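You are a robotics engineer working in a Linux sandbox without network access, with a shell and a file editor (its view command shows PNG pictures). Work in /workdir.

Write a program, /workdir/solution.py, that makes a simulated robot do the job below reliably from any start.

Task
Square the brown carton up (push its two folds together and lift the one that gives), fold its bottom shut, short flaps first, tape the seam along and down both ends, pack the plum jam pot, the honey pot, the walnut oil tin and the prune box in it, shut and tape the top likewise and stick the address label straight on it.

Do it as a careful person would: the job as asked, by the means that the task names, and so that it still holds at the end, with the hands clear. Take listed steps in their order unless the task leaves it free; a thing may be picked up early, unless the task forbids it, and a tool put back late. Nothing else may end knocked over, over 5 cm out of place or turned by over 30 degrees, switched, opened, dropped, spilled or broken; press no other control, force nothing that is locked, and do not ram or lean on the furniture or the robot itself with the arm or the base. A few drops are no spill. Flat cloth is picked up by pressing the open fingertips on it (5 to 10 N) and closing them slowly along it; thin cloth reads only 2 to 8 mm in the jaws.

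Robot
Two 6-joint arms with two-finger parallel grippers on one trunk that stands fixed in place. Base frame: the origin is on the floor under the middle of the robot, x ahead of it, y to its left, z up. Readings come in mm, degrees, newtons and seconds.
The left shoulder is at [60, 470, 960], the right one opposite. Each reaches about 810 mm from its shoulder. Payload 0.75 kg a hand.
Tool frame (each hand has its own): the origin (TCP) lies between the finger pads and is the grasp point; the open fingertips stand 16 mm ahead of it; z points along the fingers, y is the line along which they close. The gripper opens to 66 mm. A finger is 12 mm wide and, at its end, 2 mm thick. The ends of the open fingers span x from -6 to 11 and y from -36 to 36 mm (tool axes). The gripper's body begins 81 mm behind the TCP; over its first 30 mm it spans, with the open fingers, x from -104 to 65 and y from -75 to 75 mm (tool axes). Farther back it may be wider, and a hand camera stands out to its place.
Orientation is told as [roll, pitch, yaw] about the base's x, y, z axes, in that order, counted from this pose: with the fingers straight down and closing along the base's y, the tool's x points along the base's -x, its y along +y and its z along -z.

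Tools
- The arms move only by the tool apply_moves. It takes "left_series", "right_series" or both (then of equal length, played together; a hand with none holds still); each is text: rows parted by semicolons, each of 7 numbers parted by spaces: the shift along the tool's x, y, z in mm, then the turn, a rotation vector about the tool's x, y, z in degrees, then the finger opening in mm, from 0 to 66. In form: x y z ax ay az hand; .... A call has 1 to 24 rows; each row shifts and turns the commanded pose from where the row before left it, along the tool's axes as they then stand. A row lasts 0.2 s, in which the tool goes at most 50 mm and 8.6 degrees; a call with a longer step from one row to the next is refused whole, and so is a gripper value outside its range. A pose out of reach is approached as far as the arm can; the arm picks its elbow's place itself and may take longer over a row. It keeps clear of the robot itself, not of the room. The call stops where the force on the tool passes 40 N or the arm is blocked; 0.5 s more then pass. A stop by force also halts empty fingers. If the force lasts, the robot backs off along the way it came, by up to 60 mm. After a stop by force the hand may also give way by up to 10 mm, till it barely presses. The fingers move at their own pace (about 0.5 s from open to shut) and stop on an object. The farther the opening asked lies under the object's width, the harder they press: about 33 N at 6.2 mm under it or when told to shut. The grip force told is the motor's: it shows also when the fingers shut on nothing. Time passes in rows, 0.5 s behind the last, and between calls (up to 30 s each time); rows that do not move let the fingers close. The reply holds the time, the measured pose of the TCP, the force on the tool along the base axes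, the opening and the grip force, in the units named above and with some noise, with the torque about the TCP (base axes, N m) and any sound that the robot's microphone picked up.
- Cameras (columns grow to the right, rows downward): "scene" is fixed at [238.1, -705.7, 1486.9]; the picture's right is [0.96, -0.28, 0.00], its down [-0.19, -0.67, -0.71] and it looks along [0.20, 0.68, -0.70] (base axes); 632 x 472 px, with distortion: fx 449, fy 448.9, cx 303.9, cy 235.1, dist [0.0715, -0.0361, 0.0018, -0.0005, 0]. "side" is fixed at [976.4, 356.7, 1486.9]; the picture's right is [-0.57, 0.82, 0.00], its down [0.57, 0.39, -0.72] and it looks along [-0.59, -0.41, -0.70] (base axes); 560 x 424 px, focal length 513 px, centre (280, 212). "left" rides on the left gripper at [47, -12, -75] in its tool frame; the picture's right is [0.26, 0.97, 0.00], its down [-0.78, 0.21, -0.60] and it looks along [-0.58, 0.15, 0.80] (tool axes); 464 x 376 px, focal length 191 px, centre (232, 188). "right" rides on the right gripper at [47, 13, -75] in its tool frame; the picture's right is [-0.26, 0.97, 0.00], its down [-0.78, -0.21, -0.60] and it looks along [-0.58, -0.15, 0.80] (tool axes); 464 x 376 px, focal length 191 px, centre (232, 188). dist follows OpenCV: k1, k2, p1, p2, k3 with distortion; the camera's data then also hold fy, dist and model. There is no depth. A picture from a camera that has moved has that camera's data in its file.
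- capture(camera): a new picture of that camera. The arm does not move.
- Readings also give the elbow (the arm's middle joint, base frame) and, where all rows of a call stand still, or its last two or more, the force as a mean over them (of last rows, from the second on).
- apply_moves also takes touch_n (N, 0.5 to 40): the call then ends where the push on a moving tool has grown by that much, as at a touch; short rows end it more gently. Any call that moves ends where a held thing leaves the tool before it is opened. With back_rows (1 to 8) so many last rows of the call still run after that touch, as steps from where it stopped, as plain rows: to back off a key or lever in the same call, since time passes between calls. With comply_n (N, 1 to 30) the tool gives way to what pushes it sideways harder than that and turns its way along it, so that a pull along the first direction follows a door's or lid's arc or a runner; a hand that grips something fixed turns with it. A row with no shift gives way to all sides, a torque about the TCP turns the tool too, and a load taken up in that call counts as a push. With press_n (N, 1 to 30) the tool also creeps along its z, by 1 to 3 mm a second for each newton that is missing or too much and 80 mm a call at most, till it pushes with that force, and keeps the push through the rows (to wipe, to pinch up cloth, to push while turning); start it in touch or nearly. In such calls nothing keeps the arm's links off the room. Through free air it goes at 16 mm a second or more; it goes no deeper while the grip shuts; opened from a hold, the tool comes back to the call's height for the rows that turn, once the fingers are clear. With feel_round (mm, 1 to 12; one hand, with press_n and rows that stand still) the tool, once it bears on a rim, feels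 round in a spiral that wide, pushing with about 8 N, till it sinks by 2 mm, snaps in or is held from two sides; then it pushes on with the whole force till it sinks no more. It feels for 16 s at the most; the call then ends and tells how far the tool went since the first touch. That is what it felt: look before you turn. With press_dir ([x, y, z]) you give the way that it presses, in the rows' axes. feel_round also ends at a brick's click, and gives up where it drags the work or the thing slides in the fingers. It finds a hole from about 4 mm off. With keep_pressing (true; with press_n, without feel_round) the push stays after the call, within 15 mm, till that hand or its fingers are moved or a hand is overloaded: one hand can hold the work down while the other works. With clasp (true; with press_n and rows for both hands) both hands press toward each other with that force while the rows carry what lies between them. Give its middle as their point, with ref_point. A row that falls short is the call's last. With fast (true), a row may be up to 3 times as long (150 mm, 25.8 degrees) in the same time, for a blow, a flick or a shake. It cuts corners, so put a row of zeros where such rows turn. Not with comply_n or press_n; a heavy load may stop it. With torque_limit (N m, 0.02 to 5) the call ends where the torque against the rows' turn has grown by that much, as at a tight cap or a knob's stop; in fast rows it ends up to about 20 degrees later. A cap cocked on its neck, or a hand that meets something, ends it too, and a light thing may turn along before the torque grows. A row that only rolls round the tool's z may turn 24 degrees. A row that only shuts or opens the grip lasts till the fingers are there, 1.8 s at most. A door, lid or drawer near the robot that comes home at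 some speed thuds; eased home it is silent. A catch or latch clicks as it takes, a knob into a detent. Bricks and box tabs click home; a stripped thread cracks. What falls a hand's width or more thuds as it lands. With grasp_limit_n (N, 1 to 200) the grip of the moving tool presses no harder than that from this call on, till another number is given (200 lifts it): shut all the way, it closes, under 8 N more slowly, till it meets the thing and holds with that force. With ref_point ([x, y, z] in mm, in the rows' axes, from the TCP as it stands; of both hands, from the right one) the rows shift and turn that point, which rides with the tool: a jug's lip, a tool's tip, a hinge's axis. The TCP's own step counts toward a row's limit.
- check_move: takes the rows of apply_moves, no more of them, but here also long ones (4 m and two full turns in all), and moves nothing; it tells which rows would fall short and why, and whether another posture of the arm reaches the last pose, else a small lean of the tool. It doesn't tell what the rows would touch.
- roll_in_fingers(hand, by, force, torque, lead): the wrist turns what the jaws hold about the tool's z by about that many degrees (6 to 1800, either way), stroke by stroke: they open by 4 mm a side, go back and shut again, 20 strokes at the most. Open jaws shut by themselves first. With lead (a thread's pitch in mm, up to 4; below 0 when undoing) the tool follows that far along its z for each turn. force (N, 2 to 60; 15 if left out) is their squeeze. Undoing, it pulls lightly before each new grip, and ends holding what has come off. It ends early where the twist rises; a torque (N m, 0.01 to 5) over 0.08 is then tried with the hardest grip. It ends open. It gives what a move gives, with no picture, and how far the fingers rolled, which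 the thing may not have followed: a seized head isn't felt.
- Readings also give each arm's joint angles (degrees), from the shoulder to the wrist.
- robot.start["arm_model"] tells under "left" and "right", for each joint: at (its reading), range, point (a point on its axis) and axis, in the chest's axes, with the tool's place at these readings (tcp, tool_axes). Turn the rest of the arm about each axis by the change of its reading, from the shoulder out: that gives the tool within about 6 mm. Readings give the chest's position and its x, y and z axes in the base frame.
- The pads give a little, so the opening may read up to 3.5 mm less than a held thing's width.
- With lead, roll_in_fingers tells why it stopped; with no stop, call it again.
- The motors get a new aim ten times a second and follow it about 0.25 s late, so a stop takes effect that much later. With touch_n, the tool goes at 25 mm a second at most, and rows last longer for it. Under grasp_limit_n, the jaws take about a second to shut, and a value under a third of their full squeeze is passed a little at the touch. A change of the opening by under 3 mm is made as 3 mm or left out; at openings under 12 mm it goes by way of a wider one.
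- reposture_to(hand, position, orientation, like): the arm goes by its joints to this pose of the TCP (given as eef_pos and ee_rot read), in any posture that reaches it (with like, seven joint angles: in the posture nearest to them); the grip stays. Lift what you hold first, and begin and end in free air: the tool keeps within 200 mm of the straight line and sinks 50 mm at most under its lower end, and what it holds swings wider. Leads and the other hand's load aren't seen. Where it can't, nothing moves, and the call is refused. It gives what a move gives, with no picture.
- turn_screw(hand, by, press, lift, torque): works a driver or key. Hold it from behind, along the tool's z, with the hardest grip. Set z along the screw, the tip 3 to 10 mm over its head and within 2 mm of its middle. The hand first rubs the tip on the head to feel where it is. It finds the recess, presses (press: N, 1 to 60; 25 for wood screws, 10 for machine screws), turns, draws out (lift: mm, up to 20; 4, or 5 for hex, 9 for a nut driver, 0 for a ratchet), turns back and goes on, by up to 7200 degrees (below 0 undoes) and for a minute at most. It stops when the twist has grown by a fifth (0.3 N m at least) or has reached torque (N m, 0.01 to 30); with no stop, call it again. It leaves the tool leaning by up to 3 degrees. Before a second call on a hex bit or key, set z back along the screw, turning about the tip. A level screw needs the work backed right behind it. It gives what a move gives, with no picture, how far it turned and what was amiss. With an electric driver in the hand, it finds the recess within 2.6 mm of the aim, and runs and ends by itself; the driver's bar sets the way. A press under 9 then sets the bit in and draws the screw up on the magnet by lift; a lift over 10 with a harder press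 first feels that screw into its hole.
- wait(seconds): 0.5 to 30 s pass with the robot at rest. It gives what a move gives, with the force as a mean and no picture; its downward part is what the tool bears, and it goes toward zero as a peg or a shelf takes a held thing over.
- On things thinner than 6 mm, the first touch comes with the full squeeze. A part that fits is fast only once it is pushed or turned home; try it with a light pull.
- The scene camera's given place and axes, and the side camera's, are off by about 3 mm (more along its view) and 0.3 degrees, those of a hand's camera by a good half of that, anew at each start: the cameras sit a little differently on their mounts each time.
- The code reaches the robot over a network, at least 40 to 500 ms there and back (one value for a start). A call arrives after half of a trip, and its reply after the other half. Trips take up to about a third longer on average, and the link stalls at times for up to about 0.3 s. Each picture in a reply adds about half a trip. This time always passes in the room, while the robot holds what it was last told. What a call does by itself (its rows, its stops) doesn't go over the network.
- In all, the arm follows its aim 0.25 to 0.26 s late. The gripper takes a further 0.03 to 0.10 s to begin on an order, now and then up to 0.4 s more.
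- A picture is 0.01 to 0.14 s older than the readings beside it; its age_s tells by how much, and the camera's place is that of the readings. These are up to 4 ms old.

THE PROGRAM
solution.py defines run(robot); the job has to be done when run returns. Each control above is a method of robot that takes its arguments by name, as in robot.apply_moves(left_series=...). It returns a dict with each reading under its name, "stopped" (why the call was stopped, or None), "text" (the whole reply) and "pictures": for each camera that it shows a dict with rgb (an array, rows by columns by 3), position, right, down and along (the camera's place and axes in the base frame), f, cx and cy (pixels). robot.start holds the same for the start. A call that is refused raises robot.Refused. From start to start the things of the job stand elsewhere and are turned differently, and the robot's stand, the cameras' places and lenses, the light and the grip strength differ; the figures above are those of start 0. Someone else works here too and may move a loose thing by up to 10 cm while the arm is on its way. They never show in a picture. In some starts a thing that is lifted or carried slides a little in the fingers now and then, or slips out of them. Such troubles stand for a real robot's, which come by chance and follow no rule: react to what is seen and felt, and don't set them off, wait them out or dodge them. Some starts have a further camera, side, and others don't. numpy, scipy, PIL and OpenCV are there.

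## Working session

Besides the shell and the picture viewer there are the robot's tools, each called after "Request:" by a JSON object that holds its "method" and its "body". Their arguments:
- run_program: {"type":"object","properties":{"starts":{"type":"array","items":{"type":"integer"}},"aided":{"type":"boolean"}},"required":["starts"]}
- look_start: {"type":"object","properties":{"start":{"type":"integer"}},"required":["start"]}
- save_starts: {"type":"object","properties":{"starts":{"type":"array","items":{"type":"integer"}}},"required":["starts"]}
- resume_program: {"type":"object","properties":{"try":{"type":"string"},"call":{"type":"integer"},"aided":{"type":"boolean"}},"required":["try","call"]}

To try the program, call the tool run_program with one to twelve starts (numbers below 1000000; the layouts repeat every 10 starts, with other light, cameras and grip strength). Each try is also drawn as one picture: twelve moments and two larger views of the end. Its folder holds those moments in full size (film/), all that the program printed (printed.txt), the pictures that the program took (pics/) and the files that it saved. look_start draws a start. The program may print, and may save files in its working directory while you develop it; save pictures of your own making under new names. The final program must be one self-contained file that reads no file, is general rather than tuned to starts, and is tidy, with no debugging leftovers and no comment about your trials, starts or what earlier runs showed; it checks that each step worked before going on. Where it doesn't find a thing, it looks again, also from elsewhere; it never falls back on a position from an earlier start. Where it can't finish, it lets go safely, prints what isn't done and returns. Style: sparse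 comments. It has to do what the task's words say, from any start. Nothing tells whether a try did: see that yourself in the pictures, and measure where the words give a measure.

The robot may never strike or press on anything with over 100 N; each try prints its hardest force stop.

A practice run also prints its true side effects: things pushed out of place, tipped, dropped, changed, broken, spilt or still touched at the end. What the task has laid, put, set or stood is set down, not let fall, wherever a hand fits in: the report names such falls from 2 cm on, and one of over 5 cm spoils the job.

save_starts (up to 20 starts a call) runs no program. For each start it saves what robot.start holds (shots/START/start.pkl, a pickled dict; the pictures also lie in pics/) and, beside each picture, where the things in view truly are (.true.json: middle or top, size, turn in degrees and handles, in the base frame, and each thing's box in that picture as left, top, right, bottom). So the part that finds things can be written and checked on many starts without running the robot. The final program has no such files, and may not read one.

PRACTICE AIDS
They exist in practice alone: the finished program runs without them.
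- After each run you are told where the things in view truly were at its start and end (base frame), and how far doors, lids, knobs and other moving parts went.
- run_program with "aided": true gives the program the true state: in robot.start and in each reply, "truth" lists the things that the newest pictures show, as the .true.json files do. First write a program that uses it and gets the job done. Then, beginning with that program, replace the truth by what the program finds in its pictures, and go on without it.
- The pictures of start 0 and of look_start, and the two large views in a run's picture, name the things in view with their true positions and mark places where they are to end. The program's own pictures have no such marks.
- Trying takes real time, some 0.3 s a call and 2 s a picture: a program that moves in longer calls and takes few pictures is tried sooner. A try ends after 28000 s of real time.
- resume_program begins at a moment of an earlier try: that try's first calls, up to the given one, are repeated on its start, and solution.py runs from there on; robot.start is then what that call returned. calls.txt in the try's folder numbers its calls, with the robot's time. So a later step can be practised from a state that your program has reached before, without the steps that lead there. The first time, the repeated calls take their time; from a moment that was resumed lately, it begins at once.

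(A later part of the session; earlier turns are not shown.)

```bash
cd /workdir; ls; wc -l src/*.py dev/*.py
```

```text
dev
pics
runs
shots
solution.py
src
start0
tmp
  125 src/a_geometry.py
  281 src/b_arm.py
  124 src/c_camera.py
   55 src/d_carton.py
   86 src/e_travel.py
  174 src/g_job.py
   43 dev/ba.py
   41 dev/ba2.py
   29 dev/ba3.py
  199 dev/base.py
   12 dev/crops.py
   32 dev/dry.py
  180 dev/load.py
   21 dev/mont.py
 1402 total
```

```bash
cd /workdir; cat src/a_geometry.py src/b_arm.py
```

```text
import itertools

import cv2
import numpy as np
from scipy import ndimage, sparse
from scipy.optimize import least_squares
from scipy.sparse.csgraph import dijkstra
from scipy.spatial.distance import cdist
from scipy.spatial.transform import Rotation

X, Y, Z = np.eye(3)
DOWN = np.diag([-1.0, 1.0, -1.0])


class Failure(Exception):
    """A step cannot be done."""


def vec(*values):
    return np.array(values, float)


def unit(v):
    return np.asarray(v, float) / np.linalg.norm(v, axis=-1, keepdims=True)


def norm(v):
    return np.linalg.norm(v, axis=-1)


def sind(angle):
    return np.sin(np.radians(angle))


def cosd(angle):
    return np.cos(np.radians(angle))


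def atand(y, x):
    return np.degrees(np.arctan2(y, x))


def wrap(angle, period=360.0):
    return (angle + period / 2) % period - period / 2


def rot_x(angle):
    c, s = cosd(angle), sind(angle)
    return np.array([[1, 0, 0], [0, c, -s], [0, s, c]])


def rot_y(angle):
    c, s = cosd(angle), sind(angle)
    return np.array([[c, 0, s], [0, 1, 0], [-s, 0, c]])


def rot_z(angle):
    c, s = cosd(angle), sind(angle)
    return np.array([[c, -s, 0], [s, c, 0], [0, 0, 1]])


def from_rotvec(degrees):
    return cv2.Rodrigues(np.radians(np.asarray(degrees, float)))[0]


def to_rotvec(matrix):
    return np.degrees(Rotation.from_matrix(matrix).as_rotvec())


def heading(azimuth, elevation=0.0):
    return vec(cosd(azimuth) * cosd(elevation), sind(azimuth) * cosd(elevation), sind(elevation))


def axes(z, x=None, y=None):
    """Rotation with the given z axis and its x (or y) axis as near as possible to the one given."""
    z = unit(z)
    y = unit(np.cross(z, x)) if y is None else unit(y - z * np.dot(y, z))
    return np.column_stack([np.cross(y, z), y, z])


class Pose:
    def __init__(self, p=(0, 0, 0), R=np.eye(3)):
        self.p, self.R = np.array(p, float), np.array(R, float)

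    def __matmul__(self, other):
        if isinstance(other, Pose):
            return Pose(self.p + self.R @ other.p, self.R @ other.R)
        return np.asarray(other, float) @ self.R.T + self.p

    def __add__(self, shift):
        return Pose(self.p + shift, self.R)

    def __sub__(self, shift):
        return Pose(self.p - shift, self.R)

    @property
    def inv(self):
        return Pose(-self.R.T @ self.p, self.R.T)

    @property
    def yaw(self):
        return atand(self.R[1, 0], self.R[0, 0])

    def ahead(self, distance):
        return self + distance * self.R[:, 2]

    def turned(self, rotvec, about):
        R = from_rotvec(rotvec)
        return Pose(about + R @ (self.p - about), R @ self.R)

    def toward(self, other, share):
        turn = to_rotvec(self.R.T @ other.R)
        return Pose(self.p + share * (other.p - self.p), self.R @ from_rotvec(share * turn))

    def gap(self, other):
        return norm(other.p - self.p), norm(to_rotvec(self.R.T @ other.R))

    @staticmethod
    def small(six):
        return Pose(six[:3], from_rotvec(six[3:]))

    @staticmethod
    def placing(local, point, R):
        """The pose with rotation R that brings its point `local` to `point`."""
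        return Pose(point - R @ np.asarray(local, float), R)
JOINTS = [0, 1, 3, 4, 5, 6]
TIP = vec(2.5, 0, 16)
OPEN = 66.0
STIFFNESS = vec(1.1, 4.6, 4.3, 0.8, 1.5, 0.15)  # N m per degree


def block(*spans, step=20):
    """Points spread through a box."""
    ticks = [np.linspace(low, high, int(np.ceil(abs(high - low) / step)) + 1) for low, high in spans]
    return np.stack(np.meshgrid(*ticks, indexing='ij'), -1).reshape(-1, 3)


PALM = np.vstack([block((-25, 25), (-75, 75), (-100, -74), step=26), block((-40, 22), (-22, 22), (-200, -100), step=33),
                  block((-110, -55), (-30, 30), (-140, -95), step=30), block((38, 62), (-24, 24), (-90, -66), step=24)])
FINGER = np.vstack([block((-5 - 25 * k, 9 + 21 * k), (5 * k, 2 + 24 * k), (z, z), step=30)
                    for z in np.arange(16, -66, -10) for k in [min(1, (16 - z) / 60)]])


def dense(poses, speed=20.0, turn=6.0):
    """The poses with more between them."""
    filled = [poses[0]]
    for start, goal in zip(poses, poses[1:]):
        steps = int((np.array(start.gap(goal)) / (speed, turn)).max()) + 1
        filled += [start.toward(goal, k / steps) for k in range(1, steps + 1)]
    return filled


def hand_points(grip):
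    finger = FINGER + Y * grip / 2
    return np.vstack([PALM, finger, finger * vec(1, -1, 1)])


class Arm:
    """Kinematics and state of one arm. Poses are true ones unless they are called nominal."""

    def __init__(self, name, model, chest):
        self.name = name
        points, joint_axes = np.array(model['point'])[JOINTS], np.array(model['axis'])[JOINTS]
        self.range = np.array(model['range'])[JOINTS]
        self.sign = np.sign(joint_axes[0, 2])
        self.shoulder = points[1] + chest
        at = np.array(model['at'])[JOINTS]
        self.upper = (rot_z(self.sign * at[0]) @ rot_y(at[1])).T @ (points[2] - points[1]) * vec(1, 0, 1)
        self.fore = norm(points[4] - points[2])
        self.hand = norm(model['tcp'] - points[4])
        self.offsets, self.base, self.mount = np.zeros(6), Pose(), Pose()
        self.grip, self.push, self.push_at, self.load = OPEN, np.zeros(3), TIP, np.zeros((0, 3))

    def links(self, q):
        """Nominal elbow, wrist and tool pose."""
        swing = rot_z(self.sign * q[0])
        forearm = swing @ rot_y(q[1] + q[2])
        elbow = self.shoulder + swing @ rot_y(q[1]) @ self.upper
        wrist = elbow + self.fore * forearm[:, 2]
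        R = forearm @ rot_z(self.sign * q[3]) @ rot_y(q[4]) @ rot_z(self.sign * q[5])
        return elbow, wrist, Pose(wrist + self.hand * R[:, 2], R)

    def nominal(self, q):
        return self.links(q)[2]

    def pose_at(self, q):
        return self.base @ self.nominal(q + self.offsets)

    def shell(self, q, grip):
        """Balls that stand for the hand and the arm's links: centres and radii."""
        elbow, wrist, tool = self.links(q + self.offsets)
        hand = tool @ np.vstack([hand_points(grip), self.load])
        links = np.vstack([np.linspace(self.shoulder, elbow, 8), np.linspace(elbow, wrist, 10)])
        return self.base @ np.vstack([hand, links]), np.r_[np.zeros(len(hand)), np.full(len(links), 40.0)]

    def nominal_solutions(self, pose):
        w = pose.p - self.hand * pose.R[:, 2] - self.shoulder
        upper, reach = norm(self.upper), norm(w)
        cosine = (reach ** 2 - upper ** 2 - self.fore ** 2) / (2 * upper * self.fore)
        if abs(cosine) > 1:
            return []
        bend, crook = np.degrees(np.arccos(cosine)), atand(self.upper[0], self.upper[2])
        swing = atand(w[1], w[0])
        q1 = atand(norm(w[:2]), w[2]) - atand(self.fore * sind(bend), upper + self.fore * cosine) - crook
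        M = (rot_z(swing) @ rot_y(q1 + bend + crook)).T @ pose.R
        a, b, c = atand(M[1, 2], M[0, 2]), atand(norm(M[:2, 2]), M[2, 2]), atand(M[2, 1], -M[2, 0])
        s = self.sign
        return [vec(s * swing, q1, bend + crook, s * wrap(a + flip), -b if flip else b, s * wrap(c + flip))
                for flip in (0, 180)]

    def margin(self, q):
        """Degrees to the nearest joint limit or to the stretched elbow."""
        return min((q - self.range[:, 0]).min(), (self.range[:, 1] - q).min(), q[2] - 15)

    def solutions(self, pose):
        found = [wrap(q - self.offsets) for q in self.nominal_solutions(self.base.inv @ pose)]
        return [q for q in found if self.margin(q) > 1]

    def joints_for(self, pose, near):
        return min(self.solutions(pose), key=lambda q: norm(q - near), default=None)

    def track(self, poses, q):
        """Joints along closely spaced poses, or None where the arm cannot follow them."""
        path = []
        for pose in poses:
            following = self.joints_for(pose, q)
            if following is None or np.abs(following - q).max() > 50:
                return None
            q = following
            path.append(q)
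        return path

    def read(self, reply):
        get = lambda key: reply[f'{self.name}_{key}']
        R = Rotation.from_euler('xyz', get('ee_rot'), degrees=True).as_matrix() @ DOWN
        self.reading = Pose(get('eef_pos'), R)
        self.q = np.array(get('joint angles'))[JOINTS]
        self.pose = self.pose_at(self.q)
        self.force = np.array(reply.get(f'{self.name}_mean force', get('contact_force')))
        self.width = get('grip_width')

    def forget_aim(self):
        self.aim_q, self.sent = self.q.copy(), self.reading
        self.push, self.lag, self.slip = np.zeros(3), np.zeros(3), np.zeros(6)

    @property
    def aim(self):
        return self.pose_at(self.aim_q)

    def strain(self, q, push):
        """How far the soft joints must be aimed beyond q for the hand to push with this force."""
        if not push.any():
            return 0
        point = self.pose_at(q) @ self.push_at
        return vec(*[(self.pose_at(q + 0.1 * step) @ self.push_at - point) @ push for step in np.eye(6)]) / 1.745 / STIFFNESS

    def sag(self, q):
        """How far weight and friction leave the joints from their aim."""
        elbow, wrist, tool = self.links(q)
        outward = heading(self.sign * q[0])
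        load = (0.55 * (elbow - self.shoulder) + 0.35 * (wrist - elbow) + 0.3 * (tool.p - wrist)) @ outward / 300
        friction = vec(0, 0.2 + 0.85 * abs(load), 0.42, 0.2, 0.2, 0.15)
        return vec(0, 1.7 * load - 0.45, 0.25, 0, 0, 0) - friction * self.slip

    def commands(self, steps):
        """Nominal poses and grips to command for these steps, after the present one."""
        commands, self.lag = [(self.sent, self.grip)], np.zeros(3)
        for q, self.grip, self.push in steps:
            self.slip = np.clip(self.slip + np.clip((q - self.aim_q) / 0.15, -1, 1), -1, 1)
            self.aim_q = q
            commands.append((self.nominal(q + self.strain(q, self.push) - self.sag(q)), self.grip))
        return commands

    def row(self, pose, grip):
        step = self.sent.inv @ pose
        six = np.round(np.r_[step.p, to_rotvec(step.R)], 3)
        self.sent = self.sent @ Pose.small(six)
        return ' '.join(f'{value:.3f}' for value in (*six, grip))


class Body:
    """Both arms, with the motions that the job is made of."""

    def __init__(self, robot):
        self.robot = robot
        start = robot.start
        chest = np.round(start['chest position'])
        self.arms = [Arm(name, start['arm_model'][name], chest) for name in ('left', 'right')]
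        self.left, self.right = self.arms
        for arm in self.arms:
            arm.read(start)
            arm.forget_aim()

    def call(self, control, **arguments):
        try:
            reply = getattr(self.robot, control)(**arguments)
        except self.robot.Refused as refusal:
            raise Failure(f'{control} was refused: {refusal}')
        if 'left_eef_pos' in reply:
            for arm in self.arms:
                arm.read(reply)
        return reply

    def play(self, paths, **options):
        """Runs paths {arm: [(joints, grip, push), ...]} of equal length. Returns False if something is in the way.

        Friction in a stretched arm can pass for a force, so a stopped path is taken up again while it makes headway."""
        held = {arm: [(arm.aim_q, arm.grip, arm.push)] for arm in self.arms if arm not in paths}
        for attempt in range(5):
            if self.send(paths, **options):
                return True
            if held:
                self.send(held)
            done = min(np.argmin([norm(q - arm.q) for q, _, _ in path]) for arm, path in paths.items())
            if attempt and not done:
                break
            paths = {arm: path[done:] for arm, path in paths.items()}
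        return False

    def send(self, paths, **options):
        commands = {arm: arm.commands(path) for arm, path in paths.items()}
        rows = {arm: [] for arm in paths}
        for legs in zip(*[zip(own, own[1:]) for own in commands.values()]):
            parts = int((np.array([start.gap(goal) for (start, _), (goal, _) in legs]) / (48, 8.3)).max()) + 1
            for arm, ((start, _), (goal, grip)) in zip(paths, legs):
                rows[arm] += [arm.row(start.toward(goal, k / parts), grip) for k in range(1, parts + 1)]
        for first in range(0, max(map(len, rows.values())), 24):
            series = {f'{arm.name}_series': '; '.join(own[first:first + 24]) for arm, own in rows.items()}
            reply = self.call('apply_moves', **series, **options)
            if reply['stopped'] or 'out of reach' in reply['text']:
                for arm in self.arms:
                    arm.forget_aim()
                return False
        return True

    def follow(self, routes, speed=30.0, turn=6.0, rest=0, **options):
        """Straight moves of all arms in step through waypoints: poses, (pose, grip) or (pose, grip, push)."""
        routes = {arm: route if isinstance(route, list) else [route] for arm, route in routes.items()}
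        paths = {arm: [(arm.aim_q, arm.grip, arm.push)] for arm in routes}
        for waypoints in zip(*routes.values()):
            legs, steps = {}, 1
            for arm, waypoint in zip(routes, waypoints):
                q, *held = paths[arm][-1]
                goal, *given = waypoint if isinstance(waypoint, tuple) else (waypoint,)
                grip, push = given + held[len(given):]
                legs[arm] = arm.pose_at(q), goal, grip, push
                distance, angle = arm.pose_at(q).gap(goal)
                steps = max(steps, int(np.ceil(max(distance / speed, angle / turn, norm(push - held[1]) / 2.5) - 1e-3)))
            shares = np.arange(1, steps + 1) / steps
            for arm, (start, goal, grip, push) in legs.items():
                q, _, pushed = paths[arm][-1]
                path = arm.track([start.toward(goal, share) for share in shares], q)
                if path is None:
                    raise Failure(f'the {arm.name} hand cannot reach {np.round(goal.p)}')
                paths[arm] += [(q, grip, pushed + share * (push - pushed)) for q, share in zip(path, shares)]
        return self.play({arm: path[1:] + path[-1:] * rest for arm, path in paths.items()}, **options)

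    def move(self, arm, route, **options):
        return self.follow({arm: route}, **options)

    def set_grip(self, arm, width, **options):
        return self.play({arm: [(arm.aim_q, width, arm.push)]}, **options)

    def press(self, pushes, **options):
        return self.follow({arm: (arm.aim, arm.grip, vec(*push)) for arm, push in pushes.items()}, **options)

    def lead(self, routes, limit=14.0, speed=8.0, free=None, **options):
        """Follows waypoints one call each, aiming ahead by as much as the hands have lagged, except along `free`."""
        routes = {arm: route if isinstance(route, list) else [route] for arm, route in routes.items()}
        for waypoints in zip(*routes.values()):
            goals = {arm: each if isinstance(each, tuple) else (each,) for arm, each in zip(routes, waypoints)}
            lags = {arm: arm.lag for arm in routes}
            if not self.follow({arm: (goal + arm.lag, *rest) for arm, (goal, *rest) in goals.items()}, speed=speed, **options):
                return False
            for arm, (goal, *_) in goals.items():
                error = goal.p - arm.pose.p
                lag = lags[arm] + 0.7 * (error if free is None else error - free * (error @ free))
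                arm.lag = lag * min(1, limit / max(norm(lag), 1e-6))
        return True

    def settle(self, goals, tolerance=1.5, tries=4, **options):
        """Goes to the goals and takes up what the soft joints leave."""
        for _ in range(tries):
            if not self.lead(goals, rest=1, **options):
                return False
            if all(norm(goal.p - arm.pose.p) < tolerance for arm, goal in goals.items()):
                break
        return True

    def swing(self, goals):
        """Moves by the joints to {arm: q}."""
        for arm, q in goals.items():
            if q[4] * arm.aim_q[4] < 0:
                self.reposture(arm, q)
        steps = int(max(np.abs((q - arm.aim_q) / (4, 4, 4, 6, 6, 7)).max() for arm, q in goals.items())) + 1
        return self.play({arm: [(q, arm.grip, arm.push) for q in np.linspace(arm.aim_q, goal, steps + 1)[1:]]
                          for arm, goal in goals.items()})

    def reposture(self, arm, q):
        goal = arm.nominal(q)
        angles = Rotation.from_matrix(goal.R @ DOWN).as_euler('xyz', degrees=True)
        reply = self.call('reposture_to', hand=arm.name, position=goal.p.tolist(), orientation=angles.tolist(),
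                          like=np.insert(q, 2, 0).tolist())
        arm.aim_q, arm.sent = q, goal
        if reply['stopped']:
            arm.forget_aim()
```

```bash
cd /workdir; cat src/c_camera.py src/d_carton.py src/e_travel.py
```

```text
class View:
    """A picture with its lens and place. The place of a hand's picture follows the arm's calibration."""

    def __init__(self, picture, arm=None):
        self.rgb, self.arm = np.ascontiguousarray(picture['rgb'][:, :, :3], np.uint8), arm
        self.lens = np.array([[picture['f'], 0, picture['cx']], [0, picture.get('fy', picture['f']), picture['cy']], [0, 0, 1]])
        self.dist = np.array(picture.get('dist', np.zeros(5)), float)
        self.told = Pose(picture['position'], axes(picture['along'], x=picture['right']))
        if arm:
            self.q, self.on_tool = arm.q.copy(), arm.reading.inv @ self.told
        self.locate()

    def locate(self):
        self.pose = self.arm.pose_at(self.q) @ self.arm.mount @ self.on_tool if self.arm else self.told

    def project(self, points):
        """Pixels of points; those behind the camera or far off its axis land outside the picture."""
        local = self.pose.inv @ points
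        depth = local[..., 2]
        seen = depth > (0.3 if self.arm else 0.6) * norm(local)
        x, y = (local[..., k] / np.where(seen, depth, 1) for k in (0, 1))
        if self.dist.any():
            k1, k2, p1, p2, k3 = self.dist
            r2 = x * x + y * y
            gain = 1 + r2 * (k1 + r2 * (k2 + r2 * k3))
            x, y = x * gain + 2 * p1 * x * y + p2 * (r2 + 2 * x * x), y * gain + p1 * (r2 + 2 * y * y) + 2 * p2 * x * y
        pixels = np.stack([x, y], -1) * self.lens.diagonal()[:2] + self.lens[:2, 2]
        return np.where(seen[..., None], pixels, -1000.0)

    def sample(self, image, points):
        """Values of a picture-sized image at a two-dimensional grid of points; zero outside."""
        pixels = self.project(points).astype(np.float32)
        return cv2.remap(image, pixels[..., 0], pixels[..., 1], cv2.INTER_LINEAR)


def finger_mask(views):
    """The pixels of a hand's camera that its own open fingers leave free."""
    dark = np.percentile([view.rgb.max(2) for view in views], 80, axis=0)
    dark = dark < 0.5 * np.percentile(dark, 80)
    return 1 - cv2.dilate(dark.astype(np.uint8), np.ones((7, 7)))


def features(view, free):
    """SIFT features of the picture as if it looked straight down: rays (camera axes), descriptors, angles."""
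    focal, half = 240, 400
    down = lambda u, v: np.stack([(half - v) / focal, (half - u) / focal, -np.ones_like(u, float)], -1)
    points = view.pose.p + down(*np.meshgrid(np.arange(2 * half), np.arange(2 * half)))
    grey = (255 * (cv2.cvtColor(view.rgb, cv2.COLOR_RGB2GRAY) / 255) ** 0.7).astype(np.uint8)
    mask = cv2.erode(view.sample(free, points), np.ones((7, 7)))
    keys, words = cv2.SIFT_create(1500, contrastThreshold=0.012).detectAndCompute(view.sample(grey, points), mask)
    if len(keys) < 2:
        return np.zeros((2, 3)) + Z, np.zeros((2, 128), np.float32), np.zeros(2)
    rays = unit(down(*(np.array([key.pt for key in keys]).T - 0.25)))
    return rays @ view.pose.R, np.sqrt(words / words.sum(1, keepdims=True)), np.array([key.angle for key in keys], np.float32)


def match_views(views, found):
    """Index pairs of views and the rays of the features that they share."""
    matches = []
    for i, j in itertools.combinations(range(len(views)), 2):
        (rays_i, words_i, angles_i), (rays_j, words_j, angles_j) = found[i], found[j]
        baseline = views[j].pose.p - views[i].pose.p
        if norm(baseline) < 30:
            continue
        likeness = words_i @ words_j.T
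        likeness[np.abs(np.abs(angles_i[:, None] - angles_j) - 180) < 155] = 0
        rows, best = np.arange(len(rays_i)), likeness.argmax(1)
        top, mutual = likeness[rows, best], likeness.argmax(0)[best] == rows
        likeness[rows, best] = 0
        normals = unit(np.cross(baseline, rays_i @ views[i].pose.R.T))
        off_plane = np.abs((normals * (rays_j[best] @ views[j].pose.R.T)).sum(1))
        good = mutual & (1 - top < 0.56 * (1 - likeness.max(1))) & (off_plane < 0.25)
        if good.sum() >= 6:
            matches.append(np.c_[np.tile([i, j], (good.sum(), 1)), rays_i[good], rays_j[best[good]]])
    if not matches:
        raise Failure('the hand cameras show nothing to calibrate the arms on')
    matches = np.vstack(matches)
    return matches[:, 0].astype(int), matches[:, 1].astype(int), matches[:, 2:5], matches[:, 5:]


class Calibration:
    """Joint offsets, arm bases and camera mounts from features that the hands' pictures share."""
    SPREAD = np.tile([1, 0.6, 0.6, 4, 4, 5, 4, 4, 4, 0.3, 0.3, 0.3, 1.5, 1.5, 1.5, 0.2, 0.2, 0.2], 2)

    def __init__(self, arms, views):
        self.arms, self.views = arms, views
        for arm in arms:
            arm.free = finger_mask([view for view in views if view.arm is arm])
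        self.i, self.j, self.rays_i, self.rays_j = match_views(views, [features(view, view.arm.free) for view in views])

    def apply(self, values):
        for arm, own in zip(self.arms, values.reshape(2, 18)):
            arm.offsets, arm.mount = own[:6], Pose.small(own[12:])
            arm.base = Pose(arm.shoulder) @ Pose.small(own[6:12]) @ Pose(-arm.shoulder)
        for view in self.views:
            view.locate()
        return np.array([view.pose.p for view in self.views]), np.array([view.pose.R for view in self.views])

    def rays(self, values):
        places, turns = self.apply(values)
        a, b = np.einsum('nij,nj->ni', turns[self.i], self.rays_i), np.einsum('nij,nj->ni', turns[self.j], self.rays_j)
        return places[self.i], places[self.j] - places[self.i], a, b

    def errors(self, values):
        _, baseline, a, b = self.rays(values)
        return (baseline * np.cross(a, b)).sum(1) / np.hypot(norm(np.cross(baseline, a)), norm(np.cross(baseline, b)))

    def solve(self):
        values = np.zeros(36)
        for scale in (0.08, 0.05, 0.03, 0.02, 0.012, 0.008, 0.005, 0.003, 0.002, 0.002, 0.002, 0.002):
            errors = self.errors(values)
            slopes = np.column_stack([(self.errors(values + 0.01 * step) - errors) / 0.01 for step in np.eye(36)])
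            weights = 1 / (1 + (errors / scale) ** 2) ** 2 / max(2 * scale, 0.004) ** 2
            normal = (slopes.T * weights) @ slopes + np.diag(self.SPREAD ** -2.0)
            values = values - np.linalg.solve(normal, (slopes.T * weights) @ errors + values / self.SPREAD ** 2)
        self.values, self.good = values, np.abs(self.errors(values)) < 0.003
        self.covariance = np.linalg.inv(normal)
        return self.good.mean()

    def points(self):
        place, baseline, a, b = self.rays(self.values)
        normal = np.cross(a, b)
        depth = (np.cross(baseline, b) * normal).sum(1) / (normal * normal).sum(1)
        return (place + a * depth[:, None])[self.good & (depth > 0) & (norm(normal) > 0.15)]
TABLE = 740.0
LENGTH, WIDTH, HEIGHT, FLAP, CARD = 220.0, 150.0, 101.0, 76.0, 3.5
LONG, SHORT = ('front', 'back'), ('left', 'right')
TOP, BOTTOM = 1, -1


class Carton:
    """The carton: z points to its top, x along the seam to its left wall, y to its back wall."""

    def __init__(self, pose, shear=90.0, folds=None):
        self.pose, self.shear = pose, shear
        self.folds = {(side, end): 0.0 for side in LONG + SHORT for end in (TOP, BOTTOM)} | (folds or {})

    def but(self, pose=None, shear=None, folds=None):
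        return Carton(pose or self.pose, shear or self.shear, self.folds | (folds or {}))

    def wall(self, side):
        """Frame in the middle of a wall: y points inward."""
        slant = WIDTH / 2 * heading(180 - self.shear)
        middle, turn = {'front': (-slant, 0), 'back': (slant, 180), 'left': (LENGTH / 2 * X, 180 - self.shear),
                        'right': (-LENGTH / 2 * X, -self.shear)}[side]
        return self.pose @ Pose(middle, rot_z(turn)) @ Pose(-CARD / 2 * Y)

    def hinge(self, side, end):
        """Frame in the middle of a crease: y points inward, z along the unfolded flap."""
        return self.wall(side) @ Pose(end * (HEIGHT / 2 - CARD * (side in SHORT)) * Z, rot_y(90 - 90 * end))

    def flap(self, side, end, fold=None):
        return self.hinge(side, end) @ Pose(R=rot_x(-(self.folds[side, end] if fold is None else fold)))

    def panels(self):
        """Frame, half width and the span along z of every wall and flap."""
        for side in LONG + SHORT:
            half = (LENGTH if side in LONG else WIDTH) / 2
            yield self.wall(side), half, -HEIGHT / 2, HEIGHT / 2
            for end in (TOP, BOTTOM):
                yield self.flap(side, end), half - 3, 0, FLAP

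    def points(self, step=300):
        return np.vstack([frame @ block((-half, half), (0, 0), (low, high), step=step) for frame, half, low, high in self.panels()])

    def boxes(self):
        return [(frame @ Pose((low + high) / 2 * Z), vec(half, CARD / 2, (high - low) / 2)) for frame, half, low, high in self.panels()]

    def resting(self, gap=0.0):
        """The same carton with its lowest point that far over the table."""
        return self.but(self.pose + (TABLE + gap - self.points()[:, 2].min()) * Z)

    def grasp(self, side, end, along, radius, roll=1):
        """Tool pose that takes a flap from its free edge."""
        return self.flap(side, end) @ Pose.placing(TIP, vec(along, 0, radius), axes(-Z, x=roll * X))


GUN = np.vstack([block((-12, 170), (0, 30), (-29, 29), step=25), block((174, 294), (23, 43), (-20, 20), step=25)]
                + [vec(103, 60, side) + 50 * heading(angle) for angle in range(0, 360, 30) for side in (-25, 25)])
FURNITURE = [(Pose((800, 0, TABLE - 30)), vec(510, 1000, 30)),  # the table
             (Pose((-100, 0, 813)), vec(280, 700, 30)),  # the robot's platform
             (Pose((640, -170, TABLE), rot_y(20)) @ Pose((100, 0, 200)), vec(100, 240, 220))]  # the back of the bench


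class Traveller(Body):
    """Finds free ways for the arms among the known things."""

    def __init__(self, robot):
        super().__init__(robot)
        self.things = {}

    def clearance(self, arm, joints):
        """Distance from the arm, at each of these postures, to the things and to the other arm."""
        other = self.right if arm is self.left else self.left
        centres, radii = other.shell(other.aim_q, other.grip)
        shells = [arm.shell(q, arm.grip) for q in joints]
        points, own = np.array([shell[0] for shell in shells]), shells[0][1]
        gaps = np.array([(cdist(each, centres) - radii).min(1) for each in points])
        for frame, half in FURNITURE + sum(self.things.values(), []):
            gaps = np.minimum(gaps, norm(np.maximum(np.abs(frame.inv @ points) - half, 0)))
        return (gaps - own).min(1)

    def find_way(self, arm, goal, room):
        """Corners of a short way by the joints that keeps this much room, or less only near its ends."""
        ends, random = np.array([arm.aim_q, goal]), np.random.default_rng(0)
        tight = self.clearance(arm, ends)

        def free(joints):
            wanted = np.minimum(room, (tight + cdist(joints[:, :3], ends[:, :3])).min(1) - 2)
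            return self.clearance(arm, joints) >= wanted

        def passable(a, b):
            joints = np.linspace(a, b, int(np.abs((b - a) / (1.5, 1.5, 2, 5, 5, 10)).max()) + 2)
            return all(free(joints[k::4]).all() for k in (2, 0, 1, 3) if k < len(joints))

        if passable(*ends):
            return [goal]
        retreats = [arm.joints_for(arm.pose_at(q).ahead(-back) + up * Z, q)
                    for q in ends for back, up in ((50, 0), (0, 60), (50, 100), (120, 0), (0, 180))]
        strewn = ends[0] + random.random((150, 1)) * (goal - ends[0]) + vec(0, -20, 0, 0, 0, 0) + random.normal(size=(150, 6)) * 22
        strewn[:, 4] = np.sign(goal[4]) * np.maximum(np.abs(strewn[:, 4]), 12)
        corners = np.array([q for q in [*retreats, *strewn] if q is not None and arm.margin(q) > 3])
        corners = np.vstack([ends, corners[free(corners)]])
        weighted = corners * (1, 1, 0.7, 0.4, 0.4, 0.2)
        costs, checked = cdist(weighted, weighted) ** 1.2 + 25, set()
        for _ in range(250):
            before = dijkstra(costs, indices=1, return_predecessors=True)[1]
            if before[0] < 0:
                break
            way = [0]
            while way[-1] != 1:
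                way.append(before[way[-1]])
            for leg in zip(way, way[1:]):
                if leg not in checked and not passable(*corners[list(leg)]):
                    costs[leg] = costs[leg[::-1]] = 0
                    break
                checked.add(leg)
            else:
                return list(corners[way[1:]])
        return None

    def travel(self, arm, *routes):
        """Goes to the start of whichever route of poses suits the arm best, and returns that route."""
        options = []
        for route in routes:
            poses = dense(route if isinstance(route, list) else [route])
            for q in arm.solutions(poses[0]):
                path = arm.track(poses, q)
                if path:
                    ease = min(20, min(map(arm.margin, path))) + min(20, min(abs(each[4]) for each in path))
                    options.append((ease - norm(q - arm.aim_q) / 60 - 3 * (q[4] * arm.aim_q[4] < 0), q, route))
        for room, (_, q, route) in itertools.product((40, 22), sorted(options, key=lambda option: -option[0])):
            way = self.find_way(arm, q, room)
            if way:
                if not all(self.swing({arm: corner}) for corner in way if norm(corner - arm.aim_q) > 0.1):
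                    raise Failure(f'the {arm.name} arm was stopped on its way')
                return route
        raise Failure(f'the {arm.name} arm finds no way to {np.round(poses[0].p)}')

    def approach(self, arm, grip, *routes):
        """Travels with the fingers set to this opening."""
        if grip < arm.grip:
            self.set_grip(arm, grip)
        arm.grip = grip
        return self.travel(arm, *routes)
```

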